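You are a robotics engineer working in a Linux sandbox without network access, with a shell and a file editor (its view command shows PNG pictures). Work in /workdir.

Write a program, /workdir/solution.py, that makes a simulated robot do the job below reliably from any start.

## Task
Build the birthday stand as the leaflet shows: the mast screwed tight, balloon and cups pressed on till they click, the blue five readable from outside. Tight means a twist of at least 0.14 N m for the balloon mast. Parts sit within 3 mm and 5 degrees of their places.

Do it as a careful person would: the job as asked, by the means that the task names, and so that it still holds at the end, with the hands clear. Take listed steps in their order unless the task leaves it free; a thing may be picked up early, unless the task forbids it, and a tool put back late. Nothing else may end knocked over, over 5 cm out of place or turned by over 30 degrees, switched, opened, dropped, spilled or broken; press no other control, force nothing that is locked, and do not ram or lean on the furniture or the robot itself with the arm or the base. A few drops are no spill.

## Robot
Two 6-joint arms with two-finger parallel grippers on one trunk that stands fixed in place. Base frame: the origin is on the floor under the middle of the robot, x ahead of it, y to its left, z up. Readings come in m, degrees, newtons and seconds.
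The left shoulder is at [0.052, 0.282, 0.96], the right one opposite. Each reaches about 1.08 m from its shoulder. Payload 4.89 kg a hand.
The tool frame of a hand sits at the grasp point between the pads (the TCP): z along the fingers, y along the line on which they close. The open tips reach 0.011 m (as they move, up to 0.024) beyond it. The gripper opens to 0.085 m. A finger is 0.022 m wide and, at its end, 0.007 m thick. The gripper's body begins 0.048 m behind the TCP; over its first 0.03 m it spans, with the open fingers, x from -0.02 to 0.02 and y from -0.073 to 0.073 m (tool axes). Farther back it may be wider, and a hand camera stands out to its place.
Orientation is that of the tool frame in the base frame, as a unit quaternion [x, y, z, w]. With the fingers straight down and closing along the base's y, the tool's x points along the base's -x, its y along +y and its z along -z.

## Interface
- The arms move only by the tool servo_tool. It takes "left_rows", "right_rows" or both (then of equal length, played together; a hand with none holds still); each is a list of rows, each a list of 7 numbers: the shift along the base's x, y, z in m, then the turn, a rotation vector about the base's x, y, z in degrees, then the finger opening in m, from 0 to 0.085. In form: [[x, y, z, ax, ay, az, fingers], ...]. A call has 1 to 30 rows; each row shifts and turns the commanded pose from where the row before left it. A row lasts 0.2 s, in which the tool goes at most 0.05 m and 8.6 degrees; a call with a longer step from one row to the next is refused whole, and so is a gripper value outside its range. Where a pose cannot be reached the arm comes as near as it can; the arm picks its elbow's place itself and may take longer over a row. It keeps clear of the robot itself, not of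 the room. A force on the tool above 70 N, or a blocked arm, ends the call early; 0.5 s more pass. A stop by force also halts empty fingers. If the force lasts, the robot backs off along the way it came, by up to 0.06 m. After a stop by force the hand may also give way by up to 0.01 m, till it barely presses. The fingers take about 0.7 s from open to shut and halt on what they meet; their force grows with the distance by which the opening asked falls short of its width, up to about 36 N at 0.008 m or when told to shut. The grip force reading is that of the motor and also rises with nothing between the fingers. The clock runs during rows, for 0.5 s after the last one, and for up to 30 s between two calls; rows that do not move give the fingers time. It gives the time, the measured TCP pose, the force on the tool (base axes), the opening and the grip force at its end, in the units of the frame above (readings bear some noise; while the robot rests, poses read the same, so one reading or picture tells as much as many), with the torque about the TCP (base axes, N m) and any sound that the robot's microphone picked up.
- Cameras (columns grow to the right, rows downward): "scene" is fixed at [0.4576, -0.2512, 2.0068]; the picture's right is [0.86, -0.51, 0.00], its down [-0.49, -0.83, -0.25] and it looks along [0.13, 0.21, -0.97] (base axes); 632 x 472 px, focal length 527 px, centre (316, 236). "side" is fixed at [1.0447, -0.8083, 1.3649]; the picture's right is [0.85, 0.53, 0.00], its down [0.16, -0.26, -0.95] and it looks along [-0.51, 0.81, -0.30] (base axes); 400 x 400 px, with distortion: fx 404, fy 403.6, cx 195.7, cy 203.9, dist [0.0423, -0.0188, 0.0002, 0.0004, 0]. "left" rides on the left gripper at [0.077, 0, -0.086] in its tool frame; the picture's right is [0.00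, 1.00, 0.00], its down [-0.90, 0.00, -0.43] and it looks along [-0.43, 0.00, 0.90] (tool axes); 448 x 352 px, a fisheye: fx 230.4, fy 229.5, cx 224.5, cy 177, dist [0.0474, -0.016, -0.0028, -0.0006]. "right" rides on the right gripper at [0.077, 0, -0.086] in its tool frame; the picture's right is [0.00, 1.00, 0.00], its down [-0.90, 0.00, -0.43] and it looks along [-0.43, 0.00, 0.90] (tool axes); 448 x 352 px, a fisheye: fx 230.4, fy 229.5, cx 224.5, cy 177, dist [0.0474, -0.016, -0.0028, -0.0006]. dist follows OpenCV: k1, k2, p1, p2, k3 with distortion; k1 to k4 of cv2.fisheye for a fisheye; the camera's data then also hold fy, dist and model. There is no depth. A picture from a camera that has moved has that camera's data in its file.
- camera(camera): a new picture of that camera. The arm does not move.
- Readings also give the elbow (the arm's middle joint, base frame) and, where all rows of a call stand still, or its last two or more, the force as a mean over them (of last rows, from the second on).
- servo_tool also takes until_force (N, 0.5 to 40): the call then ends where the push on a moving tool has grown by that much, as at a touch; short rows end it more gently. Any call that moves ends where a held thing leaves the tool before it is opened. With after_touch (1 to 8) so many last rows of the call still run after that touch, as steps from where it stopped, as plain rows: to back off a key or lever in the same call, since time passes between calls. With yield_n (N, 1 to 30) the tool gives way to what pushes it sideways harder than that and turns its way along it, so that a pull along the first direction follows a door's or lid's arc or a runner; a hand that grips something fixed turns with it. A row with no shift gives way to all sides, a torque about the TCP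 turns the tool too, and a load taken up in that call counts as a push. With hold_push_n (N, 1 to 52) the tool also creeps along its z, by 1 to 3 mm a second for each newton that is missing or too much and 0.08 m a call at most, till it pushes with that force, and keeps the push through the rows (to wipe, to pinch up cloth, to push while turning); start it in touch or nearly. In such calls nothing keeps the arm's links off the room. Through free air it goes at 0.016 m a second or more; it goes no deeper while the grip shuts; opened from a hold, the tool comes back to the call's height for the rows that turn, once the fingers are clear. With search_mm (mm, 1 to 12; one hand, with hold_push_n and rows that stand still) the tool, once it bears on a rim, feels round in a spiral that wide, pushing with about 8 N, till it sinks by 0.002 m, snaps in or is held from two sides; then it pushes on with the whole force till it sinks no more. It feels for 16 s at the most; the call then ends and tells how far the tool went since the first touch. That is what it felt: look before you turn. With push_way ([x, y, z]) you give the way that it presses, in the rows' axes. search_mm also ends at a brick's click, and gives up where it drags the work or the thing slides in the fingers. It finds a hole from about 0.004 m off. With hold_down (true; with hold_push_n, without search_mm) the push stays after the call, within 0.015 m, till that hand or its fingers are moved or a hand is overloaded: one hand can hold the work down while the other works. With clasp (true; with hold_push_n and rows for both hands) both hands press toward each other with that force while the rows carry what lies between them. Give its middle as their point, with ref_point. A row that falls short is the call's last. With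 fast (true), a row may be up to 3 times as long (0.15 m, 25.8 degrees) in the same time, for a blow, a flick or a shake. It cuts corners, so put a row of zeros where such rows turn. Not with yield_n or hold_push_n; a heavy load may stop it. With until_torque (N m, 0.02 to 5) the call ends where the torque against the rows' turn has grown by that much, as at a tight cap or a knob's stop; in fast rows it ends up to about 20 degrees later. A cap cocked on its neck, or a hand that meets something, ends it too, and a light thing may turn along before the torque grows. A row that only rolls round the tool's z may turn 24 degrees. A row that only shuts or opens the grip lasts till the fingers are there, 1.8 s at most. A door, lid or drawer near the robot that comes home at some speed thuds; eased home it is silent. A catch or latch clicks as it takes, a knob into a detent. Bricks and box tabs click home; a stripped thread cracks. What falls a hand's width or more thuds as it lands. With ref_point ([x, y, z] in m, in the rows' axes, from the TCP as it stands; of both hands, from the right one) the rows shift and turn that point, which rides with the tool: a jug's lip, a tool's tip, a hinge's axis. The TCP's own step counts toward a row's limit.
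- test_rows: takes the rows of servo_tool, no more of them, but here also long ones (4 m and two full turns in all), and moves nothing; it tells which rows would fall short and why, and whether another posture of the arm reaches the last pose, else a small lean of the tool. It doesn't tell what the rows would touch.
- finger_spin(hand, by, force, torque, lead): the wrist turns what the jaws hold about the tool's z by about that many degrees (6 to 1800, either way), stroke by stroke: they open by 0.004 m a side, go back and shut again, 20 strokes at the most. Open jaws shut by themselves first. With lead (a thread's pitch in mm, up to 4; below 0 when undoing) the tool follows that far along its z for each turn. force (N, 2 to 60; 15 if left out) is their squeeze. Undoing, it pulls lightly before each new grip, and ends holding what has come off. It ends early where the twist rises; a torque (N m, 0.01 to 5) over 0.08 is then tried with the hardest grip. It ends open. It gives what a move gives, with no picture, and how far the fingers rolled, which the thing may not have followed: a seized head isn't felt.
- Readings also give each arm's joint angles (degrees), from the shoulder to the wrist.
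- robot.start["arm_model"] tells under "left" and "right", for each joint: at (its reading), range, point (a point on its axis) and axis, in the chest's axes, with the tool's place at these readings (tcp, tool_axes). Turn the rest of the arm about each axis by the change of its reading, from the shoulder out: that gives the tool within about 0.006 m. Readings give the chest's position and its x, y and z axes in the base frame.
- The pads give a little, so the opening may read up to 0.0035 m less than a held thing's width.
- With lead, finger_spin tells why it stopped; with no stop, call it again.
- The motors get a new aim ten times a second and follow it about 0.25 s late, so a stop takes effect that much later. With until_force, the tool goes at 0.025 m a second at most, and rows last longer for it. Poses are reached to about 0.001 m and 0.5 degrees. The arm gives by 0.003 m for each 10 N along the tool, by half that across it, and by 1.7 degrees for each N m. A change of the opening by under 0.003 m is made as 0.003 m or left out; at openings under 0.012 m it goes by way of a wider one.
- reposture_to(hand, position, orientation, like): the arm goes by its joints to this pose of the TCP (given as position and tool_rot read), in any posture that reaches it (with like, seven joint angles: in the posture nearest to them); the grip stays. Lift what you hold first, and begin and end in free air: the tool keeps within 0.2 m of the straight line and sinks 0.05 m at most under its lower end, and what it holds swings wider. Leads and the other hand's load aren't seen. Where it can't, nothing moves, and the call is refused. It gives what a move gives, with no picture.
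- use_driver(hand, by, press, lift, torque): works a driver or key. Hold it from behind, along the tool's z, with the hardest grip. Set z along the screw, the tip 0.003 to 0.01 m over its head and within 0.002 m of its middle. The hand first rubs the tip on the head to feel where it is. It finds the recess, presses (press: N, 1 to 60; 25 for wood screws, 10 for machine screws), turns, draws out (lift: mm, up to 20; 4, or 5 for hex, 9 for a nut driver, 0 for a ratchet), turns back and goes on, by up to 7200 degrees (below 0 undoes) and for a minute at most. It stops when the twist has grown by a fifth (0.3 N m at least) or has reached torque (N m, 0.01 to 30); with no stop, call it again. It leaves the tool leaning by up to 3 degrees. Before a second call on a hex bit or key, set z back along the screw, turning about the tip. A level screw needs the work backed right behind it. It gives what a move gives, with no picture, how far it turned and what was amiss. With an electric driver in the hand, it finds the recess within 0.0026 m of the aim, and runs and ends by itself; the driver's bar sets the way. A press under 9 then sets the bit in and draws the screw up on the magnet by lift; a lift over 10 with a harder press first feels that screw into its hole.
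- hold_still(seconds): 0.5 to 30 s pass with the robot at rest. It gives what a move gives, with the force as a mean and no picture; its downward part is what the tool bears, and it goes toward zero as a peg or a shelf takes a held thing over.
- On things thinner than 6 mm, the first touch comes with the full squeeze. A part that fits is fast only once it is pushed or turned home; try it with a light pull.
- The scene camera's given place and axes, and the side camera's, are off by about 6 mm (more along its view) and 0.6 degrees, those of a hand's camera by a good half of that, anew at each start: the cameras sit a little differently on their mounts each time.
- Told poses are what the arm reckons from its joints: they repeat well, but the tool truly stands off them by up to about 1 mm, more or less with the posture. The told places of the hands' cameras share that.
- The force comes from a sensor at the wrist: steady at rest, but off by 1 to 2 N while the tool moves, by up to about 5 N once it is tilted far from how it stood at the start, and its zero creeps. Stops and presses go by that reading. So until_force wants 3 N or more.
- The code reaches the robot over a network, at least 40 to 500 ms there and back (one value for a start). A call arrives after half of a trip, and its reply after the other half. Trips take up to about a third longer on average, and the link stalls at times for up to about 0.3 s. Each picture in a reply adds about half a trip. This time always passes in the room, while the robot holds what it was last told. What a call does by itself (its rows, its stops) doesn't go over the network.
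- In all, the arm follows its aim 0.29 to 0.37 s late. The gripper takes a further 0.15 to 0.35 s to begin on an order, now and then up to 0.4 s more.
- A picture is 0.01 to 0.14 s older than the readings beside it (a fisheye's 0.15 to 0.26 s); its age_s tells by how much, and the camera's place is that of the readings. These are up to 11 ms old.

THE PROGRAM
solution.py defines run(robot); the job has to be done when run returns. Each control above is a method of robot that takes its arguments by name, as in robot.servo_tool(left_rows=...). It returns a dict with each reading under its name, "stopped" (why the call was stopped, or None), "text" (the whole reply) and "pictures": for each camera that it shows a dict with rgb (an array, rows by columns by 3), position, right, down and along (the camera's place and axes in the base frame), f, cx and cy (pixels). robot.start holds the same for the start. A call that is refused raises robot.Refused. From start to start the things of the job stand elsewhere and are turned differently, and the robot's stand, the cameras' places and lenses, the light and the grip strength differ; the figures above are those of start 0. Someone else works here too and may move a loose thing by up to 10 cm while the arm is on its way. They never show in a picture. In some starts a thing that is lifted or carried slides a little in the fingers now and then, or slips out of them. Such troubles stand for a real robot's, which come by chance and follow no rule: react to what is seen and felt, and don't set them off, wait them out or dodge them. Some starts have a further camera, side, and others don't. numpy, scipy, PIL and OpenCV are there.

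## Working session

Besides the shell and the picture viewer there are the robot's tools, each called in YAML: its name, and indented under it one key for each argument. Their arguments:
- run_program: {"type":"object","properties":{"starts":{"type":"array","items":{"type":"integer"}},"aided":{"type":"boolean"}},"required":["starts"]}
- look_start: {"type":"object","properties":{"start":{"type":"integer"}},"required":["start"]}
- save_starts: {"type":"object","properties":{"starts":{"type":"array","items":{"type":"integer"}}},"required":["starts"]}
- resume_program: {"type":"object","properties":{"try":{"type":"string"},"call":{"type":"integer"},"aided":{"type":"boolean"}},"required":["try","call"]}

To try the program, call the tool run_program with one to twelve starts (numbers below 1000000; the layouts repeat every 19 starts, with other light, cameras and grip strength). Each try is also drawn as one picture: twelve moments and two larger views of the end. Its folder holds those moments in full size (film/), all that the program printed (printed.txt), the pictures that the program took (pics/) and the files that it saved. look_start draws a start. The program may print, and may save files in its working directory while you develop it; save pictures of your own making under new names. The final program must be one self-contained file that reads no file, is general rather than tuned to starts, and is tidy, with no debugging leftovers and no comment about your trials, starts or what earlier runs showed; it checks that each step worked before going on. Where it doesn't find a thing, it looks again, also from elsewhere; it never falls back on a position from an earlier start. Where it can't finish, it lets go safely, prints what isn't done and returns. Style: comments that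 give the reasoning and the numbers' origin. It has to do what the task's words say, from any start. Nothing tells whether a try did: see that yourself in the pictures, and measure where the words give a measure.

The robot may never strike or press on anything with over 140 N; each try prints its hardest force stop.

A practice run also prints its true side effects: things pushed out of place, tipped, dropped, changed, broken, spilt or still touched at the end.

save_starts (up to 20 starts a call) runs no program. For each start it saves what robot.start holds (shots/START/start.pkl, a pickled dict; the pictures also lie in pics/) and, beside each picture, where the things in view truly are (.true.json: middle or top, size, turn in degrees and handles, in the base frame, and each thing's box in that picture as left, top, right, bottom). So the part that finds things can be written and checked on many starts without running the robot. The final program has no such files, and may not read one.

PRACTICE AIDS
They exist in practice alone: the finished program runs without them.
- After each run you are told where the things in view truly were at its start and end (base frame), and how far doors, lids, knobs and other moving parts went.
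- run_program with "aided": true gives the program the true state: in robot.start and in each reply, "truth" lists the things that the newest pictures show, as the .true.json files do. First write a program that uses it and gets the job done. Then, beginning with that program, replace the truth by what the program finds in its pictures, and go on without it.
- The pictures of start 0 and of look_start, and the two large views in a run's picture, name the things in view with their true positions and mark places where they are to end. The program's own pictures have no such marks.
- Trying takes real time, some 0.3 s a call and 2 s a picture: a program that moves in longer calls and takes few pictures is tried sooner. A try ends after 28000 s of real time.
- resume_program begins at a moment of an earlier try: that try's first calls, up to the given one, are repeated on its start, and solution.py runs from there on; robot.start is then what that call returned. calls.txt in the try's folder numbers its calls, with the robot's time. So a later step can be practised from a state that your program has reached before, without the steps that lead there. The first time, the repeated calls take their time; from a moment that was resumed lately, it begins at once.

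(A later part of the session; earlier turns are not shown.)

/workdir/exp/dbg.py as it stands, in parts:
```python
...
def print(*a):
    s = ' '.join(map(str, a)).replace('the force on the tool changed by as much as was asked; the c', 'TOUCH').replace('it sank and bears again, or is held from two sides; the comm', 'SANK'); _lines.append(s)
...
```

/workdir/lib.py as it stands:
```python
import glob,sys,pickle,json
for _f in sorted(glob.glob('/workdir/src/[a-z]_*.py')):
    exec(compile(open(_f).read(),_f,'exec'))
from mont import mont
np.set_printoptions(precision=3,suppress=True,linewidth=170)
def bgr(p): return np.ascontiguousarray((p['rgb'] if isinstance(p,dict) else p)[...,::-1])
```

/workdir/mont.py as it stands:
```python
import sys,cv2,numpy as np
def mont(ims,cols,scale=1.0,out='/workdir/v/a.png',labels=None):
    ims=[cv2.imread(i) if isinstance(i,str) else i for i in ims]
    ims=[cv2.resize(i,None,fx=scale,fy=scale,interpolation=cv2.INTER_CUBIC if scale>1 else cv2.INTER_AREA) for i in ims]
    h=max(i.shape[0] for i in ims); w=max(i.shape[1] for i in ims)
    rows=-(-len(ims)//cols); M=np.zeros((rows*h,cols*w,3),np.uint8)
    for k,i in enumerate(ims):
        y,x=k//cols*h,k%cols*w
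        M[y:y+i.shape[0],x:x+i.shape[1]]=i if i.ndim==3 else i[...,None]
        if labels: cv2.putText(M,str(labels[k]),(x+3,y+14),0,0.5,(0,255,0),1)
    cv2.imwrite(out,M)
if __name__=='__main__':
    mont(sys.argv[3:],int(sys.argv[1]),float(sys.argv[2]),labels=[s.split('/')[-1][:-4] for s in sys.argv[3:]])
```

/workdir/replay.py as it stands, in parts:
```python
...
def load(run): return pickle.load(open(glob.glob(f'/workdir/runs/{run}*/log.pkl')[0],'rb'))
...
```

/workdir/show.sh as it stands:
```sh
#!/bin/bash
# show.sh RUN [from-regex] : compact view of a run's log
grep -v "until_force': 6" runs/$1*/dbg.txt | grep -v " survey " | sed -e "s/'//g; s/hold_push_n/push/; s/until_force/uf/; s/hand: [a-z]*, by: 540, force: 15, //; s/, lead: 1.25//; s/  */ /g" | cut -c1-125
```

```bash
cd /workdir; cat src/j_build.py; cat exp/dbg.py exp/drop.py
```

```text
# ---------------------------------------------------------------------------------------------
# Building
# ---------------------------------------------------------------------------------------------

TABLE_GUESS = 0.96                          # the arms' own mounting height, until the table is measured
TOUCH = 4                                   # N; the force reading wanders by 1 to 2 N while the tool moves
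SEATING = 8                                 # N; slides a peg down a hole's chamfer without dragging the stand
# N: first in the grip, then under the fingertips. Cups click at 14 to 27 N, the balloon at about 7.
PRESSES = {CUP: (30, 42, 52), BALLOON: (13, 20, 30)}
STIFFNESS = 2500                            # N/m, of arm and servo together when pressing down
PROUD = 1.8 * MM                            # a part felt to stand no higher than this over its place is home
THREAD_LENGTH = 6 * MM                      # how far over its place the mast may rest on the start of its thread
THREAD_PITCH = 1.25                         # mm, the usual one for an 8 mm stud
# N m for each turn and a half; the mast is home after three and a half. All are over the 0.14 asked
# for, and the last allow for a weak grip: at full strength the pads slip at a little over 0.2.
TWISTS = (0.2, 0.2, 0.2, 0.18, 0.16)
DOWNWARD = [0, 0, -1]
EMPTY = 4 * MM                              # shut fingers that read less hold nothing
ATTEMPTS = 12                               # for any one step
ATTEMPTS_PER_HOLD = 3                       # after these the part is put down and taken anew


class Builder:
    def __init__(self, robot):
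        self.arms, self.table = Arms(robot), Table(TABLE_GUESS)
        self.eyes = Eyes(self.arms, self.table)
        self.undone = leaflet_steps()
        self.hand = None                    # the one that last set a part in its seat
        self.felt_home = False              # whether that part then clicked, went all the way in or came tight
        self.tries_with_hold = 0

    def wanted(self):
        return collections.Counter(goal.kind for goal in self.undone if goal not in self.table.mounted)

    def holder(self):
        return next((hand for hand in HANDS if self.arms.load[hand]), None)

    def persist(self, action, *arguments):
        self.table.shunned = []
        for _ in range(ATTEMPTS):
            try:
                return action(*arguments)
            except Setback as setback:
                print(f'Trying again: {setback}.')
                self.table.shunned += [self.arms.tool(hand) for hand in HANDS]
                self.check_loads()
        raise Setback('too many attempts have failed')

    def check_loads(self):
        """Forgets a load that is no longer between the fingers."""
        for hand in HANDS:
            if self.arms.load[hand]:
                self.arms.rest(hand)
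                if self.arms.width(hand) < EMPTY:
                    self.arms.load[hand] = None

    def get_bearings(self):
        self.eyes.survey(self.wanted())
        self.eyes.calibrate()

    # Taking a part

    def choose(self, goal):
        """The loose part that is best brought to a place next, and the way to take it."""
        table, kind = self.table, goal.kind
        self.eyes.survey(self.wanted(), kind)
        self.eyes.sweep(kind, self.wanted())
        if not table.of_kind(kind):
            raise Setback(f'no {kind.name} is to be seen')
        # A part that has landed on the stand is in the way of the others, so it goes first.
        parts = [part for part in table.of_kind(kind) if table.on_stand(part.middle)] or table.of_kind(kind)
        plans = [(part, plan_taking(table, part, goal)) for part in parts]
        return min(plans, key=lambda plan: min(plan[1].cost, 99) + 4 * (1 - plan[0].score))

    def take(self, goal):
        arms, eyes, table, deed = self.arms, self.eyes, self.table, f'take the {goal.kind.name}'
        part, way = self.choose(goal)
        hand = way.hand if way.cost < np.inf else HANDS[int(part.middle[1] < 0)]
        eyes.park([OTHER[hand]])
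        arms.set_fingers(hand, 0.085)
        # The first look is along the line on which the fingers will close, the second across it.
        for _ in range(2):
            line = None if way.tool is None else way.tool[:3, 1]
            first = eyes.look_across(hand, part.middle, line, part)
            part = eyes.confirm(first, part, self.wanted())
            way = plan_taking(table, part, goal, [hand])
            if way.cost == np.inf and plan_taking(table, part, goal, [OTHER[hand]]).cost == np.inf:
                self.shove(part)
            self.feasible(way, deed)
            if line is not None and abs(dot(line, way.tool[:3, 1])) > 0.8:
                break
        arms.set_fingers(hand, way.opening)
        eyes.move(hand, backed(way.tool, BACK_OFF))
        part = eyes.locate([first, eyes.look(hand, part.middle)], part)
        way = self.feasible(way_to_take(table, part, hand, way.grip, way.tool), deed)
        self.grasp(way, part)
        table.loose.remove(part)
        table.emptied.append(part.middle)
        self.tries_with_hold = 0
        if part.sunk:
            self.ease_out(way, part)
        upright = part.pose[2, 2] > 0.9     # then it may stand in a hole, and comes out along its axis
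        if not arms.line(hand, pose(LIFT * (z_axis(part.pose) if upright else UP)) @ way.tool, 8 * MM):
            raise Setback(f'lifting the {part.kind.name} was stopped: {arms.reading["stopped"]}')
        return hand

    def ease_out(self, way, part):
        """Wiggles a gripped part most of the way out of its hole.

        A peg that binds takes the light rack up with it. That shows as about 2 N of weight, against
        up to 1 N of drift in the reading, and the rack drops back when the fingers open.
        """
        arms, hand = self.arms, way.hand
        rise = pose(np.linspace(0, part.sunk - 3 * MM, 25)[:, None] * UP) @ turn('z', np.sin(np.arange(25) * np.pi / 2))
        for _ in range(3):
            before = arms.bearing(hand)
            arms.play(hand, steps_through(part.pose @ rise @ inverse(part.pose) @ way.tool))
            if before - arms.bearing(hand) < 1.3:
                return
            arms.set_fingers(hand, way.opening)
            arms.line(hand, way.tool, 3 * MM)
            arms.set_fingers(hand, 0.0)

    def shove(self, part):
        """Pushes a part that lies too close to something to where it can be gripped."""
        way, shift = way_to_shove(self.table, part)
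        arms, hand = self.arms, self.feasible(way, f'get at the {part.kind.name}').hand
        self.come_over(way)
        if arms.line(hand, way.tool, 4 * MM, until_force=TOUCH):
            arms.shift(hand, shift, 3 * MM, until_force=TOUCH)
        arms.shift(hand, LIFT * UP)

    def come_over(self, way):
        """Brings the shut fingertips over the pose at which they are to press."""
        self.eyes.park([OTHER[way.hand]])
        self.arms.set_fingers(way.hand, 0.0)
        self.eyes.move(way.hand, raised(way.tool, LIFT))
        self.arms.unloaded = self.arms.bearing(way.hand)

    @staticmethod
    def feasible(way, deed):
        if way.cost == np.inf:
            raise Setback(f'no clear way to {deed}')
        return way

    def grasp(self, way, part):
        """Goes straight in, shuts, and checks by the width that the part is held as planned."""
        arms, hand = self.arms, way.hand
        arms.set_fingers(hand, way.opening)
        arms.line(hand, backed(way.tool, BACK_OFF - 10 * MM))
        arms.line(hand, way.tool, 5 * MM, until_force=TOUCH + 2)
        if length(origin(arms.tool(hand)) - origin(way.tool)) < 3 * MM:
            arms.set_fingers(hand, 0.0)
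            if abs(arms.width(hand) - way.grip.width) < 3 * MM:
                arms.load[hand] = Part(part.kind, inverse(arms.tool(hand)) @ way.tool @ inverse(way.grip.tool))
                return
            arms.set_fingers(hand, way.opening)
        arms.line(hand, backed(way.tool, BACK_OFF))
        raise Setback(f'the grip on the {part.kind.name} missed')

    def let_go(self, hand):
        """Opens a little and draws back along the fingers."""
        self.arms.load[hand] = None
        self.arms.set_fingers(hand, self.arms.width(hand) + RELEASE)
        self.arms.line(hand, backed(self.arms.tool(hand), BACK_OFF), 12 * MM)

    def put_down(self, hand):
        way = way_to_put_down(self.table, hand, self.arms.load[hand], self.arms.width(hand))
        if way.cost < np.inf:
            self.eyes.park([OTHER[hand]])
            self.eyes.move(hand, raised(way.tool, LIFT))
        self.arms.shift(hand, -0.3 * UP, 3 * MM, until_force=TOUCH)
        self.let_go(hand)

    def hand_over(self, giver, goal):
        arms, eyes = self.arms, self.eyes
        meeting = plan_hand_over(self.table, goal, giver, arms.load[giver], arms.width(giver))
        if meeting is None:
            self.put_down(giver)
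            raise Setback(f'the {goal.kind.name} has to be taken anew')
        give, take = meeting
        before = give.tool @ arms.load[giver].pose
        eyes.move(giver, give.tool)
        arms.set_fingers(take.hand, take.opening)
        eyes.move(take.hand, backed(take.tool, BACK_OFF))
        eyes.measure_load(giver, [eyes.look(hand, origin(self.table.stand)) for hand in HANDS])
        part = arms.load[giver].moved(arms.tool(giver))
        take.tool = part.pose @ inverse(before) @ take.tool
        self.grasp(take, part)
        self.let_go(giver)
        return take.hand

    # Setting it home

    def aim(self, hand, goal):
        """Hovers by the seat and measures the part against the stand; gives the tool's pose at home."""
        arms, eyes, table = self.arms, self.eyes, self.table
        way, refound = way_to_place(table, goal, hand, arms.load[hand].pose, arms.width(hand)), False
        for _ in range(4):
            before = self.feasible(way, f'place the {goal.kind.name}').tool
            eyes.park([OTHER[hand]])
            eyes.move(hand, hovering(before, goal.kind))
            trusted = eyes.sight_seat(hand, goal) or refound
            if not trusted:
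                eyes.refind_stand(OTHER[hand])
                refound = True
            way = way_to_place(table, goal, hand, arms.load[hand].pose, arms.width(hand), before)
            if trusted and way.cost < np.inf and length(origin(way.tool - before)) < 12 * MM:
                return way.tool
        raise Setback(f'the {goal.kind.name} and its seat do not keep still')

    def push(self, hand, force, **options):
        """Presses straight down with a force, then takes the push off again; gives the tool's pose under it."""
        arms = self.arms
        arms.rest(hand, 4, hold_push_n=force, push_way=DOWNWARD, **options)
        pressed = arms.tool(hand)
        for _ in range(5):
            excess = arms.force(hand)[2] - arms.unloaded
            if excess < 2.5:
                break
            arms.play(hand, [[0, 0, excess / STIFFNESS, 0, 0, 0]])
        return pressed

    def touch_down(self, hand, tool):
        """Comes straight down to a little below a pose; tells whether it met something on the way."""
        way = origin(tool - self.arms.tool(hand))[2] - 6 * MM
        return not self.arms.shift(hand, way * UP, 2 * MM, until_force=TOUCH)

    def insert(self, hand, goal, home):
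        """Lowers the load into its seat, feeling for it if need be; tells whether it went home."""
        arms, kind, depth = self.arms, goal.kind, goal.kind.entry - goal.kind.seat
        # Until it is this far in, a part would topple if let go of or pressed hard. A cup meets the ribs
        # of its hole at 3.7 mm; the others go further under a light push.
        safe = depth - (2.5 if kind is CUP else 4) * MM

        def short():
            if arms.width(hand) < EMPTY:
                raise Setback(f'the {kind.name} has slipped out')
            return origin(arms.tool(hand) - home)[2]

        arms.line(hand, raised(home, depth + HOVER / 2))
        arms.line(hand, raised(home, depth + 5 * MM), 8 * MM)
        arms.heard.clear()
        arms.unloaded = arms.force(hand)[2]                 # the reading's zero depends on how the tool is turned
        self.touch_down(hand, home)
        if short() > (THREAD_LENGTH if kind is MAST else PROUD):
            self.push(hand, SEATING)
        if short() > safe:
            self.push(hand, SEATING, search_mm=3.5)
            off = origin(home - arms.tool(hand)) * [1, 1, 0]
            if short() > safe:
                arms.shift(hand, HOVER * UP)
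                raise Setback(f'the {kind.name} did not find its seat')
            if short() > depth / 2 and length(off) > 1.5 * MM:      # the search has overshot and cocked it
                arms.shift(hand, off - MM * unit(off), MM, until_force=TOUCH)
        if kind is MAST:
            return self.screw(hand, goal)
        if kind in PRESSES:
            if not arms.clicked():
                self.push(hand, PRESSES[kind][0])
            return arms.clicked()
        if short() > PROUD:
            self.touch_down(hand, home)
        return short() < PROUD

    def screw(self, hand, goal):
        """Spins the mast down; tells whether the twist at the wrist then reached one of those asked for."""
        arms, grip = self.arms, MAST.grips[0]
        self.eyes.park([OTHER[hand]])
        if not arms.load[hand] or tilt(arms.tool(hand)) > 1.5:              # the hand has to be in line with it
            way = way_to_place(self.table.without(goal), goal, hand, inverse(grip.tool), grip.width, arms.tool(hand))
            arms.set_fingers(hand, grip.width + RELEASE)
            arms.line(hand, self.feasible(way, 'turn the mast').tool, 3 * MM, until_force=TOUCH + 2)
        for twist in TWISTS:
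            reply = arms.call('finger_spin', hand=hand, by=540, force=15, torque=twist, lead=THREAD_PITCH)
            arms.order[hand] = arms.width(hand)
            if 'torque asked for' in (reply['stopped'] or ''):
                return True
        return False

    def place(self, goal):
        arms, table = self.arms, self.table
        self.tries_with_hold += 1
        if self.holder() and self.tries_with_hold > ATTEMPTS_PER_HOLD:
            self.put_down(self.holder())
        hand = self.holder() or self.take(goal)
        if way_to_place(table, goal, hand, arms.load[hand].pose, arms.width(hand)).cost == np.inf:
            hand = self.hand_over(hand, goal)
        self.hand, self.felt_home = hand, self.insert(hand, goal, self.aim(hand, goal))
        table.mounted.append(goal)
        self.let_go(hand)

    # Making sure

    def press_on(self, goal, looks_home):
        """Presses on a part with the shut fingertips; gives by how much it then is off its height."""
        arms, kind = self.arms, goal.kind
        ways = [way_to_press(self.table, goal, hand) for hand in (self.hand, OTHER[self.hand])]
        way = ways[int(ways[0].cost == np.inf)]
        if way.cost == np.inf and kind not in (MAST, *PRESSES):     # what only drops into its hole can be left to the eye
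            return 0.0 if looks_home else np.inf
        self.feasible(way, f'press on the {kind.name}')
        hand = self.hand = way.hand
        self.come_over(way)
        off = np.inf
        if self.touch_down(hand, way.tool):
            for force in PRESSES[kind][1:] if kind in PRESSES else [SEATING]:
                off = abs(origin(self.push(hand, force) - way.tool)[2])
                if off < PROUD:
                    break
        arms.line(hand, raised(way.tool, BACK_OFF))
        return off

    def secure(self, goal):
        """Checks a part that has been let go of by eye and, in any doubt, by pressing on it."""
        eyes, table, kind = self.eyes, self.table, goal.kind
        looks_home = eyes.inspect(self.hand, goal)
        if not (looks_home and self.felt_home):
            off = self.press_on(goal, looks_home)
            if kind is MAST and off < THREAD_LENGTH and (off > PROUD or not self.felt_home):
                self.felt_home = self.screw(self.hand, goal)
                self.let_go(self.hand)
                raise Setback('the mast was not yet tight')
            if off > PROUD:
                table.mounted.remove(goal)
                raise Setback(f'the {kind.name} is not home')
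        eyes.park([OTHER[self.hand]])
        if kind is FIVE and eyes.seen_reversed(self.hand, goal):
            table.mounted.remove(goal)
            table.loose.append(Part(kind, table.stand @ goal.pose @ turn('z', 180)))
            raise Setback('the five faces inward')

    def mount(self, goal):
        if goal not in self.table.mounted:
            self.place(goal)
        self.secure(goal)

    def build(self):
        self.persist(self.get_bearings)
        while self.undone:
            self.persist(self.mount, self.undone[0])
            del self.undone[0]

    def stand_clear(self):
        """Sets down whatever is still held and takes both hands away."""
        for hand in HANDS:
            if self.arms.load[hand]:
                self.persist(self.put_down, hand)
        self.persist(self.eyes.park)


def run(robot):
    builder = Builder(robot)
    for stage in (builder.build, builder.stand_clear):
        try:
            stage()
        except Setback as setback:
            print(f'Giving up: {setback}.')
    undone = ', '.join(goal.kind.name for goal in builder.undone)
    print(f'Not done: {undone}.' if undone else 'The birthday stand is built.')


# ---- development harness (not part of the program) ----
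import pickle as _pk, time as _tm, traceback as _tb
np.set_printoptions(precision=4, suppress=True, linewidth=160)
_LOG = []
_KINDS = {k.name: k for k in (MAST, BALLOON, CUP, CANDLE, STAR, HEART, FIVE)}
_NM = {'birthday stand': 'stand', 'birthday candle': 'candle', 'wooden five': 'five', 'wooden heart': 'heart', 'wooden star': 'star', 'candle cup': 'cup', 'balloon mast': 'mast', 'wooden balloon': 'balloon'}
class _Spy:
    def __init__(s, robot):
        s.r, s.start, s.Refused, s.n, s.truth, s.npic, s.t = robot, robot.start, robot.Refused, 0, [], 0, 0
    def __getattr__(s, name):
        def f(**k):
            r = getattr(s.r, name)(**k); s.n += 1
            if name == 'camera':
                s.truth = r.get('truth', []); s.pic = r['pictures'][k['camera']]
            else:
                s.t = r['t']; h = k.get('hand') or ('left' if 'left_rows' in k else 'right')
                opts = {a: b for a, b in k.items() if not a.endswith('rows') and a != 'push_way'}
                if opts or r['stopped'] or r.get('heard'):
                    print(f'   #{s.n} t{r["t"]:.0f} {h[0]} {opts} p{np.array(r[h + "_position"])} F{r[h + "_force"]} w{r[h + "_gripper_width"]}', r.get('heard', ''), (r['stopped'] or '').split(': ', 1)[-1][:60], r.get('fingers rolled', ''))
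            return r
        return f
def _P(p): return None if p is None else (p.kind.name, p.pose.copy(), p.score, p.sunk)
def _state(e):
    t = e.table
    return dict(level=t.level, stand=None if t.stand is None else t.stand.copy(), leaflet=_P(t.leaflet), racks={RACKS.index(k): v.pose for k, v in t.racks.items()},
                emptied=list(t.emptied), loose=[_P(p) for p in t.loose], mounted=[_P(p) for p in t.mounted], trim=dict(e.trim), reading={k: v for k, v in e.arms.reading.items() if k not in ('pictures', 'text', 'truth')},
                load={h: _P(p) for h, p in e.arms.load.items()})
def _near(spy, part):
    c = [t for t in spy.truth if _NM.get(t['name']) == part.kind.name]
    if not c: return ''
    mid = carry(part.pose, (part.kind.skin.min(0) + part.kind.skin.max(0)) / 2 * [0, 0, 1])
    t = min(c, key=lambda t: length(np.array(t['centre']) - mid))
    return f"err {np.round((mid - t['centre']) * 1000, 1)} tilt {angle(z_axis(part.pose), UP):.1f}/{t.get('tilt', 0)} yaw {heading(part.pose[:3, 0]):.0f}/{t['yaw']}"
def _wrap(cls, name, after):
    old = getattr(cls, name)
    def new(self, *a, **k):
        e = self if cls is Eyes else self.eyes
        enc = lambda x: ('view', x.index) if isinstance(x, View) else ('part', _P(x)) if isinstance(x, Part) else [enc(y) for y in x] if isinstance(x, list) else None if isinstance(x, (dict, Kind, Option)) else x
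        rec = dict(what=name, n=e.arms.robot.n, state=_state(e), args=[enc(x) for x in a]); _LOG.append(rec)
        r = old(self, *a, **k); rec['ok'] = True
        after(self, r, rec, e.arms.robot, *a); return r
    setattr(cls, name, new)
def _look(e, v, rec, spy, *a):
    v.index = len(_LOG) - 1; rec.update(pic=spy.pic, truth=spy.truth)
def _stand_err(e, spy):
    t = [t for t in spy.truth if 'stand' in t['name']]
    return f"stand {np.round((origin(e.table.stand)[:2] - t[0]['centre'][:2]) * 1000, 1)} {heading(e.table.stand[:3, 0]) - t[0]['yaw']:.1f}" if t else ''
_wrap(Eyes, 'look', _look)
_wrap(Eyes, 'survey', lambda e, r, rec, spy, *a: print(f'#{spy.n} t{spy.t:.0f} survey', ' '.join(f'{p.kind.name[:3]}{p.score * 100:.0f}' for p in e.table.loose), len(e.table.racks), _stand_err(e, spy)))
_wrap(Eyes, 'calibrate', lambda e, r, rec, spy: print('calibrated', e.table.level, _stand_err(e, spy), {h: np.round(origin(t) * 1000, 1) for h, t in e.trim.items()}))
_wrap(Eyes, 'confirm', lambda e, r, rec, spy, *a: print(f' #{spy.n} confirm {r.kind.name} {r.score:.2f}', _near(spy, r)))
_wrap(Eyes, 'locate', lambda e, r, rec, spy, *a: print(f' #{spy.n} locate {r.score:.2f}', _near(spy, r)))
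def _ml(e, r, rec, spy, hand, *a):
    p = Part(e.arms.load[hand].kind, e.arms.tool(hand) @ e.arms.load[hand].pose); d = inverse(rec['state']['load'][hand][1]) @ e.arms.load[hand].pose
    print(f' #{spy.n} in {hand} moved {np.round(origin(d) * 1000, 1)} {swing(d, STANDING):.1f}', _near(spy, p))
_wrap(Eyes, 'measure_load', _ml)
_wrap(Eyes, 'seen_home', lambda e, r, rec, spy, v, g: print(f' #{spy.n} seen_home {r}', _near(spy, Part(g.kind, e.table.stand @ g.pose)), _stand_err(e, spy)))
_wrap(Builder, 'aim', lambda b, r, rec, spy, *a: print(f' #{spy.n} aimed tilt {tilt(r):.0f}', _stand_err(b.eyes, spy)))
_wrap(Eyes, 'seen_reversed', lambda e, r, rec, spy, h, g: print(f' #{spy.n} reversed {r}', _near(spy, Part(g.kind, e.table.stand @ g.pose))))
_wrap(Builder, 'press_on', lambda b, r, rec, spy, g, s: print(f' #{spy.n} PRESSED {g.kind.name} off {r * 1000:.1f}'))
_wrap(Builder, 'mount', lambda b, r, rec, spy, g: print(f'MOUNTED {g.kind.name} felt {b.felt_home}'))
_bearing = Arms.bearing
def _b(a, h):
    r = _bearing(a, h); print(f'   bearing {r}'); return r
Arms.bearing = _b
_run = run
_print, _lines = print, []
def print(*a):
    s = ' '.join(map(str, a)).replace('the force on the tool changed by as much as was asked; the c', 'TOUCH').replace('it sank and bears again, or is held from two sides; the comm', 'SANK'); _lines.append(s)
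def run(robot):
    t0 = _tm.time()
    try:
        _run(_Spy(robot))
    except Exception:
        _print(_tb.format_exc()[-700:])
    _pk.dump(_LOG, open('log.pkl', 'wb')); open('dbg.txt', 'w').write('\n'.join(_lines) + '\n')
    _print(sum(s.startswith('Trying') for s in _lines), 'retries;', _lines[-1][:150], '; real', round(_tm.time() - t0))

# ---- deliberate drops, for testing the recovery ----
_seen = collections.Counter()
_rng = np.random.default_rng(0)
_DROP = dict(mast=[1], balloon=[1], cup=[1, 4], star=[1], heart=[1], five=[1], candle=[1, 4])
_mv = Eyes.move
def _move(e, hand, tool):
    load = e.arms.load[hand]
    if load and not getattr(e.arms, '_done', False):
        e.arms._done = True
        _seen[load.kind.name] += 1
        if _seen[load.kind.name] in _DROP[load.kind.name]:
            global _rng
            _rng = np.random.default_rng(int(abs(e.table.stand[0, 3]) * 1e6) + sum(_seen.values()))
            share = _rng.uniform(0.1, 1.1)
            a = e.arms; real = a.play; start = a.tool(hand); total = length(origin(start - tool))
            def play(h, steps, **o):
                for i in range(0, len(steps), 2):
                    real(h, steps[i:i + 2], **o)
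                    if h == hand and length(origin(a.tool(h) - tool)) < max(1 - share, 0.02) * total + 0.002:
                        a.play = real
                        a.set_fingers(h, a.width(h) + 0.012); a.rest(h, 3); a.set_fingers(h, 0.0)
                        print(f'DROPPED {load.kind.name} at {origin(a.tool(h))} share {share:.2f}')
                        raise Setback('dropped')
                return True
            a.play = play
            try:
                return _mv(e, hand, tool)
            finally:
                a.play = real
    return _mv(e, hand, tool)
Eyes.move = _move
_tk = Builder.take
def _take(b, goal):
    r = _tk(b, goal); b.arms._done = False; return r
Builder.take = _take
ATTEMPTS = 7
def _build(b):
    b.persist(b.get_bearings)
    for goal in list(b.undone):
        try:
            b.persist(b.mount, goal); b.undone.remove(goal)
        except Setback:
            print('SKIPPED', goal.kind.name)
            if goal.kind is MAST: return
            for h in HANDS:
                if b.arms.load[h]: b.persist(b.put_down, h)
Builder.build = _build
```

```bash
cd /workdir; grep -H "left the tool\|slipped" runs/*/dbg.txt | cut -c1-220; cat show2.sh; cat /tmp/t19.py; cat replay.py
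```

```text
runs/019_start20/dbg.txt:Trying again: the cup has slipped out.
runs/019_start21/dbg.txt:   #98 t284 r {} p[ 0.854  -0.4073  1.1535] F[0.4, -0.1, -1.0] w0.0  the held thing left the tool; the commanded pose is now the  
runs/019_start21/dbg.txt:Trying again: the right arm was stopped on its way: stopped in row 8 (right hand): the held thing left the tool; the commanded pose is now the measured one.
runs/019_start25/dbg.txt:   #108 t313 r {} p[ 0.8325 -0.092   1.0771] F[0.3, -0.5, -0.2] w0.0  the held thing left the tool; the commanded pose is now the  
runs/019_start25/dbg.txt:Trying again: the right arm was stopped on its way: stopped in row 5 (right hand): the held thing left the tool; the commanded pose is now the measured one.
runs/021_start20/dbg.txt:   #244 t607 l {} p[ 0.5363 -0.117   1.0697] F[0.8, 0.9, -0.8] w0.0  the held thing left the tool; the commanded pose is now the  
runs/021_start20/dbg.txt:Trying again: lifting the cup was stopped: stopped in row 4 (left hand): the held thing left the tool; the commanded pose is now the measured one.
runs/021_start25/dbg.txt:   #50 t98 r {} p[ 0.9125 -0.0318  1.0343] F[0.7, 0.0, -0.9] w0.0  the held thing left the tool; the commanded pose is now the  
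runs/021_start25/dbg.txt:Trying again: lifting the mast was stopped: stopped in row 4 (right hand): the held thing left the tool; the commanded pose is now the measured one.
runs/025_start25/dbg.txt:Trying again: the cup has slipped out.
runs/025_start25/dbg.txt:   #884 t2035 r {} p[ 0.8043 -0.0596  1.0328] F[-0.3, 0.3, -1.2] w0.0  the held thing left the tool; the commanded pose is now the  
runs/025_start25/dbg.txt:Trying again: lifting the cup was stopped: stopped in row 4 (right hand): the held thing left the tool; the commanded pose is now the measured one.
runs/025_start28/dbg.txt:   #52 t118 r {} p[ 0.8414 -0.2261  1.0703] F[-0.3, -0.6, 0.9] w0.0  the held thing left the tool; the commanded pose is now the  
runs/025_start28/dbg.txt:   #108 t239 l {} p[ 0.6311 -0.0543  1.1389] F[-0.6, 0.0, 0.5] w0.0  the held thing left the tool; the commanded pose is now the  
runs/025_start28/dbg.txt:Trying again: the left arm was stopped on its way: stopped in row 29 (left hand): the held thing left the tool; the commanded pose is now the measured one.
runs/025_start29/dbg.txt:   #105 t193 r {} p[ 0.6557 -0.0344  1.144 ] F[-0.1, 0.0, -1.0] w0.0  the held thing left the tool; the commanded pose is now the  
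runs/025_start29/dbg.txt:Trying again: the right arm was stopped on its way: stopped in row 10 (right hand): the held thing left the tool; the commanded pose is now the measured one.
runs/025_start29/dbg.txt:   #814 t1793 l {} p[ 0.6063 -0.1198  1.0483] F[-0.1, -0.6, 2.9] w0.0  the held thing left the tool; the commanded pose is now the  
runs/025_start29/dbg.txt:Trying again: the cup has slipped out.
runs/025_start29/dbg.txt:Trying again: the cup has slipped out.
#!/bin/bash
./show.sh $1 | grep -E "Trying|DROPPED|SKIPPED|MOUNTED|locate|confirm|PRESSED" | sed -e 's/Trying again/T/; s/ yaw.*//' | cut -c1-90
import sys,time; sys.path[:0]=['/workdir']
from replay import *
L=load(sys.argv[1]); r=[r for r in L if r['what']=='confirm' and r['n']==int(sys.argv[2])][0]
e=eyes_at(r); a=args_of(L,r,e); part=e.confirm(*a); t=e.table
goal=[g for g in leaflet_steps() if g.kind is part.kind][0]
print(part.middle, z_axis(part.pose), 'leaflet',origin(t.leaflet.pose),heading(t.leaflet.pose[:3,0]), 'gap',gaps(part.middle[None,None],0,t.leaflet.blocks(),0.3))
for hand in HANDS:
  for g in part.kind.grips:
    tools=part.pose@part.kind.twins@g.approach; tools=tools[tilt(tools)<62]
    if not len(tools): continue
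    ways=np.stack([backed(tools,d) for d in np.linspace(0,BACK_OFF,4)]+[raised(tools,LIFT)],1)
    st=strain(hand,ways).max(-1); w=way_to_take(t,part,hand,g)
    if st.min()<np.inf:
        i=st.argmin(); sh=Shape(hand,[g.width,g.width+0.01]); P_,pads=sh.at(joints_for(hand,ways[i])[0]); tt=t.without(part)
        print(hand,'pitch %.0f skew %d h %.0f'%(angle(z_axis(g.tool),-UP),g.skew,carry(g.tool,(0,0,fingertip(g.width)))[2]*1000),'strain %.1f'%st.min(),'cost %.1f'%w.cost,'obst %.1f leaf %.1f table %.1f'%(gaps(P_,pads,tt.obstacles()).min()*1000,gaps(P_,pads,tt.leaflet.blocks(pad=.012)).min()*1000,((P_[...,2]-pads).min()-t.level)*1000))
print(plan_taking(t,part,goal).cost)
v=view_of(L,[i for i,q in enumerate(L) if q['what']=='look' and q['args'][0]=='scene' and q['n']<r['n']][-1])
mont([crop(v,part.middle,110,600,[part,t.leaflet])],1,1)
print('best by clearance')
res=[]
tt=t.without(part)
for hand in HANDS:
  for g in part.kind.grips:
    tools=part.pose@part.kind.twins@g.approach; tools=tools[tilt(tools)<62]
    for tool in tools:
      ways=np.array([backed(tool,d) for d in np.linspace(0,BACK_OFF,4)]+[raised(tool,LIFT)])
      if strain(hand,ways).max()<np.inf:
        sh=Shape(hand,[g.width,g.width+0.01+32*MM*np.tan(np.radians(abs(g.skew)))]); P_,pads=sh.at(joints_for(hand,ways)[0])
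        tb=((P_[...,2]-pads).min()-t.level)*1000
        if tb>0.5: res.append((gaps(P_,pads,tt.obstacles()).min()*1000,hand,angle(z_axis(g.tool),-UP),g.skew,carry(g.tool,(0,0,fingertip(g.width)))[2]*1000,tilt(tool),tb))
for x in sorted(res)[::-1][:16:2]: print('%.1f %s pitch %.0f skew %d h %.0f tilt %.0f table %.1f'%x)
w,s=way_to_shove(t,part); print('drag',w.cost,w.hand,s,tilt(w.tool))
from data import *
KINDS={k.name:k for k in (MAST,BALLOON,CUP,CANDLE,STAR,HEART,FIVE,LEAFLET)}
def P(p): return None if p is None else Part(KINDS[p[0]],p[1].copy(),*p[2:])
class Stub:
    Refused=Exception
    def __init__(s,reading,pic=None): s.start=reading; s.pic=pic
    def camera(s,camera): return dict(pictures={camera:s.pic})
    def servo_tool(s,**k): return dict(s.start,stopped=None)
def eyes_at(rec):
    st=rec['state']; a=Arms(Stub(st['reading'],rec.get('pic'))); t=Table(st['level']); t.stand=st['stand']; t.leaflet=P(st['leaflet'])
    t.racks={RACKS[i]:Part(RACKS[i],p) for i,p in st['racks'].items()}; t.loose=[P(p) for p in st['loose']]; t.mounted=[P(p) for p in st['mounted']]
    t.emptied=st.get('emptied',[]); a.load={h:P(p) for h,p in st['load'].items()}; e=Eyes(a,t); e.trim=dict(st['trim']); return e
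def load(run): return pickle.load(open(glob.glob(f'/workdir/runs/{run}*/log.pkl')[0],'rb'))
def view_of(L,i):
    v=eyes_at(L[i]).look(*L[i]['args'][:2]); v.truth=L[i]['truth']; return v
def args_of(L,rec,e):
    def dec(x):
        if isinstance(x,list): return [dec(y) for y in x]
        if isinstance(x,tuple) and x[0]=='view': return view_of(L,x[1])
        if isinstance(x,tuple) and x[0]=='part':
            p=P(x[1]); return next((q for q in e.table.loose+e.table.mounted if q.kind is p.kind and np.allclose(q.pose,p.pose)),p)
        return collections.Counter(g.kind for g in leaflet_steps())-collections.Counter(g.kind for g in e.table.mounted) if x is None else x
    return [dec(x) for x in rec['args']]
def panel(v,part,size=300,name=None,grow=1.4):
    half=grow*part.kind.radius*v.scale(part.middle); a=crop(v,part.middle,half,size,[part])
    import copy; w=copy.copy(v); w.rgb=evid(v,[name or part.kind.name])[...,::-1].astype(np.float32); return [a,crop(w,part.middle,half,size,[part])]
def truth_err(v,part):
    c=[t for t in v.truth if NAMES.get(t['name'])==part.kind.name]
    if not c: return None
    mid=carry(part.pose,(part.kind.skin.min(0)+part.kind.skin.max(0))/2*[0,0,1]); t=min(c,key=lambda t:length(np.array(t['centre'])-mid))
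    return (mid-t['centre'])*1000,float(angle(z_axis(part.pose),UP))-t['tilt'],(float(heading(part.pose[:3,0]))-t['yaw']+180)%360-180
```

```bash
cd /workdir; python3 - <<'E'
import json,glob
t=json.load(open(glob.glob('shots/0/pics/*scene.true.json')[0]))
for x in (t if isinstance(t,list) else t.get('things',t)): print(x)
E
cat data.py | head -60; cat ed.py
```

```text
{'name': 'birthday stand', 'centre': [0.69, 0.016, 0.989], 'size': [0.23, 0.23, 0.038], 'yaw': 43.0, 'tilt': 0, 'foot_top_z': [0.97, 1.008], 'box': [288, 141, 402, 251]}
{'name': 'birthday candle', 'centre': [0.391, 0.056, 1.021], 'size': [0.013, 0.013, 0.092], 'yaw': -45.0, 'tilt': 0, 'foot_top_z': [0.975, 1.067], 'box': [194, 239, 209, 255]}
{'name': 'birthday candle', 'centre': [0.431, 0.095, 1.021], 'size': [0.013, 0.013, 0.092], 'yaw': -45.0, 'tilt': 0, 'foot_top_z': [0.975, 1.067], 'box': [203, 211, 217, 228]}
{'name': 'birthday candle', 'centre': [0.47, 0.135, 1.021], 'size': [0.013, 0.013, 0.092], 'yaw': -45.0, 'tilt': 0, 'foot_top_z': [0.975, 1.067], 'box': [212, 184, 225, 202]}
{'name': 'birthday candle', 'centre': [0.51, 0.175, 1.021], 'size': [0.013, 0.013, 0.092], 'yaw': -45.0, 'tilt': 0, 'foot_top_z': [0.975, 1.067], 'box': [221, 157, 233, 177]}
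{'name': 'birthday candle', 'centre': [0.549, 0.214, 1.021], 'size': [0.013, 0.013, 0.092], 'yaw': -45.0, 'tilt': 0, 'foot_top_z': [0.975, 1.067], 'box': [229, 131, 241, 152]}
{'name': 'wooden five', 'centre': [0.533, -0.152, 1.004], 'size': [0.032, 0.012, 0.068], 'yaw': -55.0, 'tilt': 0, 'foot_top_z': [0.97, 1.038], 'box': [312, 297, 330, 311]}
{'name': 'wooden heart', 'centre': [0.727, -0.214, 1.003], 'size': [0.042, 0.012, 0.055], 'yaw': -45.0, 'tilt': 0, 'foot_top_z': [0.975, 1.03], 'box': [415, 273, 438, 286]}
{'name': 'wooden star', 'centre': [0.762, -0.178, 1.004], 'size': [0.044, 0.012, 0.058], 'yaw': -45.0, 'tilt': 0, 'foot_top_z': [0.975, 1.033], 'box': [419, 249, 442, 262]}
{'name': 'candle cup', 'centre': [0.501, -0.013, 0.985], 'size': [0.032, 0.032, 0.031], 'yaw': 125.0, 'tilt': 0, 'foot_top_z': [0.97, 1.001], 'box': [262, 244, 279, 261]}
{'name': 'candle cup', 'centre': [0.571, 0.289, 0.985], 'size': [0.032, 0.032, 0.031], 'yaw': 2.0, 'tilt': 0, 'foot_top_z': [0.97, 1.001], 'box': [222, 108, 238, 123]}
{'name': 'candle cup', 'centre': [0.375, 0.134, 0.985], 'size': [0.032, 0.032, 0.031], 'yaw': 155.0, 'tilt': 0, 'foot_top_z': [0.97, 1.001], 'box': [171, 214, 188, 230]}
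{'name': 'candle cup', 'centre': [0.349, 0.015, 0.985], 'size': [0.032, 0.032, 0.031], 'yaw': 149.0, 'tilt': 0, 'foot_top_z': [0.97, 1.001], 'box': [187, 271, 204, 288]}
{'name': 'candle cup', 'centre': [0.485, -0.093, 0.985], 'size': [0.032, 0.032, 0.031], 'yaw': -36.0, 'tilt': 0, 'foot_top_z': [0.97, 1.001], 'box': [275, 283, 293, 301]}
{'name': 'balloon mast', 'centre': [0.873, -0.215, 0.982], 'size': [0.034, 0.034, 0.112], 'yaw': -50.0, 'tilt': 97, 'foot_top_z': [0.956, 1.008], 'box': [467, 217, 495, 274]}
{'name': 'wooden balloon', 'centre': [0.865, -0.052, 0.989], 'size': [0.042, 0.04, 0.054], 'yaw': -43.0, 'tilt': 79, 'foot_top_z': [0.964, 1.013], 'box': [425, 166, 446, 194]}
from lib import *
def start(n): return pickle.load(open(f'/workdir/shots/{n}/start.pkl','rb'))
def things(n,cam=None):
    T={}
    for f in sorted(glob.glob(f'/workdir/shots/{n}/pics/*{cam or ""}.true.json')):
        for t in json.load(open(f))['things']: T[(t['name'],tuple(t['centre']))]=t
    return list(T.values())
NAMES={'birthday stand':'stand','birthday candle':'candle','wooden five':'five','wooden heart':'heart','wooden star':'star','candle cup':'cup','balloon mast':'mast','wooden balloon':'balloon'}
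def standof(n):
    t=[t for t in things(n) if 'stand' in t['name']][0]
    return pose(np.r_[t['centre'][:2],0.996])@turn('z',t['yaw'])
def startview(n,cam='scene'):
    st=start(n); v=View(st['pictures'][cam])
    for h in HANDS:
        T=pose(st[h+'_position'],Rotation.from_quat(st[h+'_tool_rot']).as_matrix())
        v.cover([b.at(STANDING,0.008 if cam=='scene' else 0.003).corners() for b in arm_blocks(h,joints_for(h,T)[0],0.085)[(6 if cam==h else 0):]])
    return v
def evid(v,names):
    pal={'balloon':(255,0,200),'five':(255,120,0),'heart':(0,0,255),'candle':(200,170,255),'star':(0,255,0),'cup':(0,160,255),'mast':(255,255,255),'leaflet':(120,120,120),'rack':(40,70,130),'hole':(255,255,0),'mark':(255,255,255)}
    im=np.zeros(v.size+(3,),np.float32)
    for k in names: e=v.shown[k][...,None]; im=im*(1-e)+e*pal[k]
    im[v.hidden>0]=im[v.hidden>0]*0.3+(0,50,0)
    return im.astype(np.uint8)
def drawpart(im,v,part,frame=STANDING,sc=1,col=(0,255,0),corner=(0,0),hidden=None):
    p,_=outline(v,part.pieces(frame),np.zeros(v.size,np.uint8) if hidden is None else hidden)
    for u in v.project(p):
        x,y=((u-corner+0.5)*sc-0.5).round().astype(int)
        if 0<=y<im.shape[0] and 0<=x<im.shape[1]: im[y,x]=col
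def crop(v,mid,half,size,parts=(),gamma=1):
    c=np.round(v.project(mid)-half); sc=size/(2*half)
    M=np.array([[sc,0,-c[0]*sc+0.5*sc-0.5],[0,sc,-c[1]*sc+0.5*sc-0.5]]); im=cv2.warpAffine(bgr(v.rgb.astype(np.uint8)),M,(size,size),flags=cv2.INTER_CUBIC)
    for p in parts: drawpart(im,v,p,sc=sc,corner=c)
    return im
import os
def sub(f,a,b):
    f=f if os.path.exists(f) else [os.path.join('/workdir/src',x) for x in sorted(os.listdir('/workdir/src')) if x.startswith(f+'_')][0]
    s=open(f).read(); assert s.count(a)==1,(f,a[:60],s.count(a)); open(f,'w').write(s.replace(a,b))
def between(f,a,b,new):
    f=f if os.path.exists(f) else [os.path.join('/workdir/src',x) for x in sorted(os.listdir('/workdir/src')) if x.startswith(f+'_')][0]
    s=open(f).read(); assert s.count(a)==1,(f,a[:60],s.count(a)); i=s.index(a); j=len(s) if b is None else s.index(b,i+1); open(f,'w').write(s[:i]+new+s[j:])
```

```bash
cd /workdir; python3 /tmp/t19.py 021_start25 75 2>&1 | tail -50
```

```text
right pitch 90 skew 0 h 44 strain 0.5 cost inf obst -7.4 leaf -7.4 table -4.5
right pitch 90 skew 0 h 44 strain 0.5 cost inf obst -7.2 leaf -7.2 table -2.4
right pitch 90 skew 0 h 44 strain 0.5 cost inf obst -7.2 leaf -7.2 table -2.4
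right pitch 90 skew 0 h 44 strain 0.5 cost inf obst -7.0 leaf -7.0 table -0.2
right pitch 90 skew 0 h 44 strain 0.5 cost inf obst -7.0 leaf -7.0 table -0.2
right pitch 105 skew 0 h 44 strain 1.2 cost inf obst -5.7 leaf -5.7 table -4.6
right pitch 105 skew 0 h 44 strain 1.2 cost inf obst -5.7 leaf -5.7 table -4.6
right pitch 105 skew 0 h 44 strain 1.2 cost inf obst -4.0 leaf -4.0 table -2.8
right pitch 105 skew 0 h 44 strain 1.2 cost inf obst -4.0 leaf -4.0 table -2.8
right pitch 105 skew 0 h 44 strain 1.2 cost inf obst -1.9 leaf -1.9 table -1.1
right pitch 105 skew 0 h 44 strain 1.2 cost inf obst -1.9 leaf -1.9 table -1.1
right pitch 45 skew -34 h 43 strain 3.2 cost inf obst -46.8 leaf -8.8 table -6.4
right pitch 45 skew -17 h 43 strain 1.7 cost inf obst -28.2 leaf -9.6 table 3.9
right pitch 45 skew 17 h 43 strain 1.3 cost inf obst -12.4 leaf -12.4 table 0.3
right pitch 45 skew 34 h 43 strain 1.0 cost inf obst -3.1 leaf -3.1 table 0.4
right pitch 45 skew -34 h 43 strain 1.0 cost inf obst -14.4 leaf -14.4 table 4.4
right pitch 45 skew -17 h 43 strain 1.3 cost inf obst -13.3 leaf -13.3 table -0.4
right pitch 45 skew 17 h 43 strain 1.3 cost inf obst -12.4 leaf -12.4 table 0.3
right pitch 45 skew 34 h 43 strain 1.0 cost inf obst -3.1 leaf -3.1 table 0.4
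right pitch 60 skew -34 h 45 strain 2.5 cost inf obst -31.5 leaf -8.9 table -0.5
right pitch 60 skew -17 h 45 strain 0.8 cost inf obst -16.3 leaf -16.3 table 7.2
right pitch 60 skew 17 h 45 strain 0.7 cost inf obst -20.5 leaf -20.5 table 3.5
right pitch 60 skew 34 h 45 strain 0.6 cost inf obst -11.6 leaf -11.6 table 2.2
right pitch 60 skew -34 h 45 strain 0.6 cost inf obst -10.6 leaf -10.6 table 6.9
right pitch 60 skew -17 h 45 strain 0.7 cost inf obst -16.3 leaf -16.3 table 7.2
right pitch 60 skew 17 h 45 strain 0.7 cost inf obst -20.5 leaf -20.5 table 3.5
right pitch 60 skew 34 h 45 strain 0.6 cost inf obst -11.6 leaf -11.6 table 2.2
right pitch 120 skew -34 h 45 strain 2.2 cost inf obst -0.6 leaf 4.4 table -11.0
right pitch 120 skew -34 h 45 strain 2.2 cost inf obst -13.6 leaf 4.4 table -11.0
inf
best by clearance
-10.4 left pitch 75 skew 0 h 44 tilt 27 table 4.2
-10.4 right pitch 75 skew 0 h 44 tilt 27 table 4.2
-11.6 right pitch 60 skew 0 h 43 tilt 40 table 4.4
-12.2 right pitch 75 skew 0 h 44 tilt 27 table 1.8
-12.2 left pitch 75 skew 0 h 44 tilt 27 table 1.8
-12.8 right pitch 60 skew -17 h 45 tilt 43 table 3.0
-13.4 right pitch 60 skew 0 h 43 tilt 40 table 2.0
-13.4 left pitch 60 skew 0 h 43 tilt 40 table 2.0
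Traceback (most recent call last):
  File "/tmp/t19.py", line 32, in <module>
    w,s=way_to_shove(t,part); print('drag',w.cost,w.hand,s,tilt(w.tool))
                                                           ~~~~^^^^^^^^
  File "/workdir/src/h_plan.py", line 44, in tilt
    return angle(z_axis(tool), -UP)
                 ~~~~~~^^^^^^
  File "/workdir/src/a_geometry.py", line 90, in z_axis
    return p[..., :3, 2]
           ~^^^^^^^^^^^^
TypeError: 'NoneType' object is not subscriptable
```

View /workdir/v/a.png

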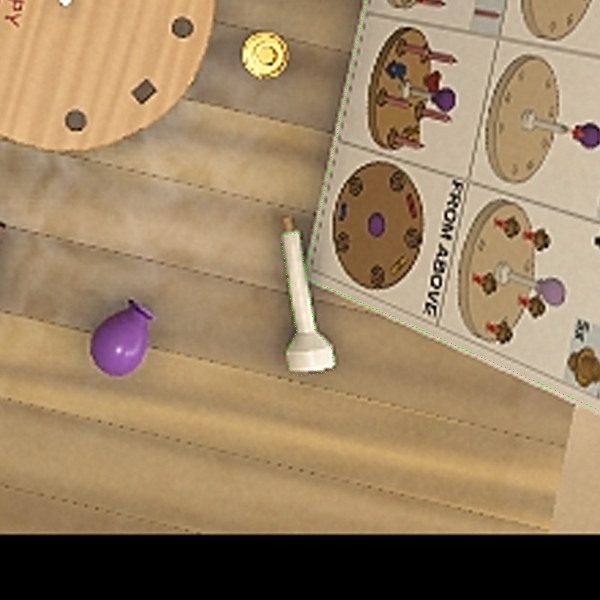

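```bash
cd /workdir; ls -ld --time-style=full-iso runs/021_* runs/025_* | awk '{print $6,$7,$9}'; nproc; free -g | head -2; for r in runs/021_* runs/025_*; do tail -1 $r/printed.txt | cut -c1-200; done; cat /tmp/t20.py; cat lib.py
```

```text
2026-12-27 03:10:27.512715073 runs/021_start20
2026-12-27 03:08:55.832711206 runs/021_start22
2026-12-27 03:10:47.692715924 runs/021_start23
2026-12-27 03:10:12.416714436 runs/021_start24
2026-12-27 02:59:46.836688050 runs/021_start25
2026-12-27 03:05:39.404702921 runs/021_start26
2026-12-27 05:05:28.061006126 runs/025_start25
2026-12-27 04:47:12.696959926 runs/025_start27
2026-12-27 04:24:30.300902462 runs/025_start28
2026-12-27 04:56:49.148984239 runs/025_start29
2
               total        used        free      shared  buff/cache   available
Mem:               3           0           3           0           0           3
3 retries; The birthday stand is built. ; real 866
1 retries; The birthday stand is built. ; real 775
12 retries; Not done: star, heart, five, candle, candle, candle, candle, candle. ; real 868
0 retries; The birthday stand is built. ; real 853
12 retries; Not done: mast, balloon, cup, cup, cup, cup, cup, star, heart, five, candle, candle, candle, candle, candle. ; real 225
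12 retries; Not done: star, heart, five, candle, candle, candle, candle, candle. ; real 581
48 retries; Not done: balloon, cup, star, heart, five, candle. ; real 2919
42 retries; Not done: balloon, cup, heart, five, candle. ; real 1855
7 retries; Not done: mast, balloon, cup, cup, cup, cup, cup, star, heart, five, candle, candle, candle, candle, candle. ; real 545
49 retries; Not done: cup, cup, cup, star, heart, candle. ; real 2418
"""t20.py RUN:n:kind ... -> picture + evidence crop round the true odd part in the first look at/after call n"""
import sys; sys.path[:0]=['/workdir']
from replay import *
Ls={}; ims=[]
for arg in sys.argv[1:]:
    run,n,kind,*cam=arg.split(':'); L=Ls.setdefault(run,None) or load(run); Ls[run]=L; K=KINDS[kind]
    for i,r in enumerate(L):
        if r['what']=='look' and r['n']>=int(n) and 'pic' in r and (not cam or (r['args'][0]=='scene')==(cam[0]=='s')):
            T=[t for t in r['truth'] if NAMES.get(t['name'])==kind]
            T=[t for t in T if t['tilt']>20] or T
            if T: break
    v=view_of(L,i); t=T[0]; c=np.array(t['centre']); half=1.8*K.radius*v.scale(c)
    import copy; w=copy.copy(v); w.rgb=evid(v,[kind])[...,::-1].astype(np.float32)
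    e=eyes_at(r); f=e.table.spot(v,[K],c,K.radius+0.02,least=0.1)
    print(arg,r['n'],r['args'][0],c,t['tilt'],[(round(p.score,2),round(float(angle(z_axis(p.pose),UP)))) for p in f])
    ims+=[crop(v,c,half,190,f[:1]),crop(w,c,half,190)]
mont(ims,8,1)
import glob,sys,pickle,json
for _f in sorted(glob.glob('/workdir/src/[a-z]_*.py')):
    exec(compile(open(_f).read(),_f,'exec'))
from mont import mont
np.set_printoptions(precision=3,suppress=True,linewidth=170)
def bgr(p): return np.ascontiguousarray((p['rgb'] if isinstance(p,dict) else p)[...,::-1])
```

```bash
cd /workdir; python3 /tmp/t20.py 025_start27:835:heart:s 025_start27:835:heart:h 025_start29:1000:star:s 025_start29:1000:star:h 025_start29:1300:heart:s 025_start29:1300:heart:h 025_start25:1100:star:s 025_start25:1100:star:h 025_start25:1500:heart:s 025_start25:1500:heart:h 025_start28:100:mast:s 025_start28:100:mast:h 025_start29:265:cup:s 025_start29:265:cup:h 025_start27:548:cup:s 025_start27:548:cup:h
```

```text
025_start27:835:heart:s 848 scene [0.692 0.127 0.976] 90 [(np.float64(0.46), 0)]
025_start27:835:heart:h 852 left [0.692 0.127 0.976] 90 [(np.float64(0.29), 0)]
025_start29:1000:star:s 1002 scene [ 0.818 -0.138  0.976] 90 []
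025_start29:1000:star:h 1007 left [ 0.818 -0.138  0.976] 90 []
025_start29:1300:heart:s 1303 scene [ 0.733 -0.134  0.976] 90 []
025_start29:1300:heart:h 1306 right [ 0.733 -0.134  0.976] 90 []
025_start25:1100:star:s 1116 scene [ 0.763 -0.025  0.976] 90 []
025_start25:1100:star:h 1100 right [ 0.763 -0.025  0.976] 90 []
025_start25:1500:heart:s 1522 scene [0.782 0.091 0.976] 90 []
025_start25:1500:heart:h 1502 right [0.782 0.091 0.976] 90 []
025_start28:100:mast:s 111 scene [ 0.651 -0.075  1.052] 0 []
025_start28:100:mast:h 114 right [ 0.651 -0.075  1.052] 0 []
025_start29:265:cup:s 326 scene [ 0.718 -0.085  1.011] 180 [(np.float64(0.68), 0)]
025_start29:265:cup:h 267 right [ 0.731 -0.047  1.011] 180 [(np.float64(0.67), 0)]
025_start27:548:cup:s 641 scene [0.729 0.114 0.984] 62 [(np.float64(0.75), 0)]
025_start27:548:cup:h 548 right [ 0.844 -0.112  0.984] 62 [(np.float64(0.56), 0)]
```

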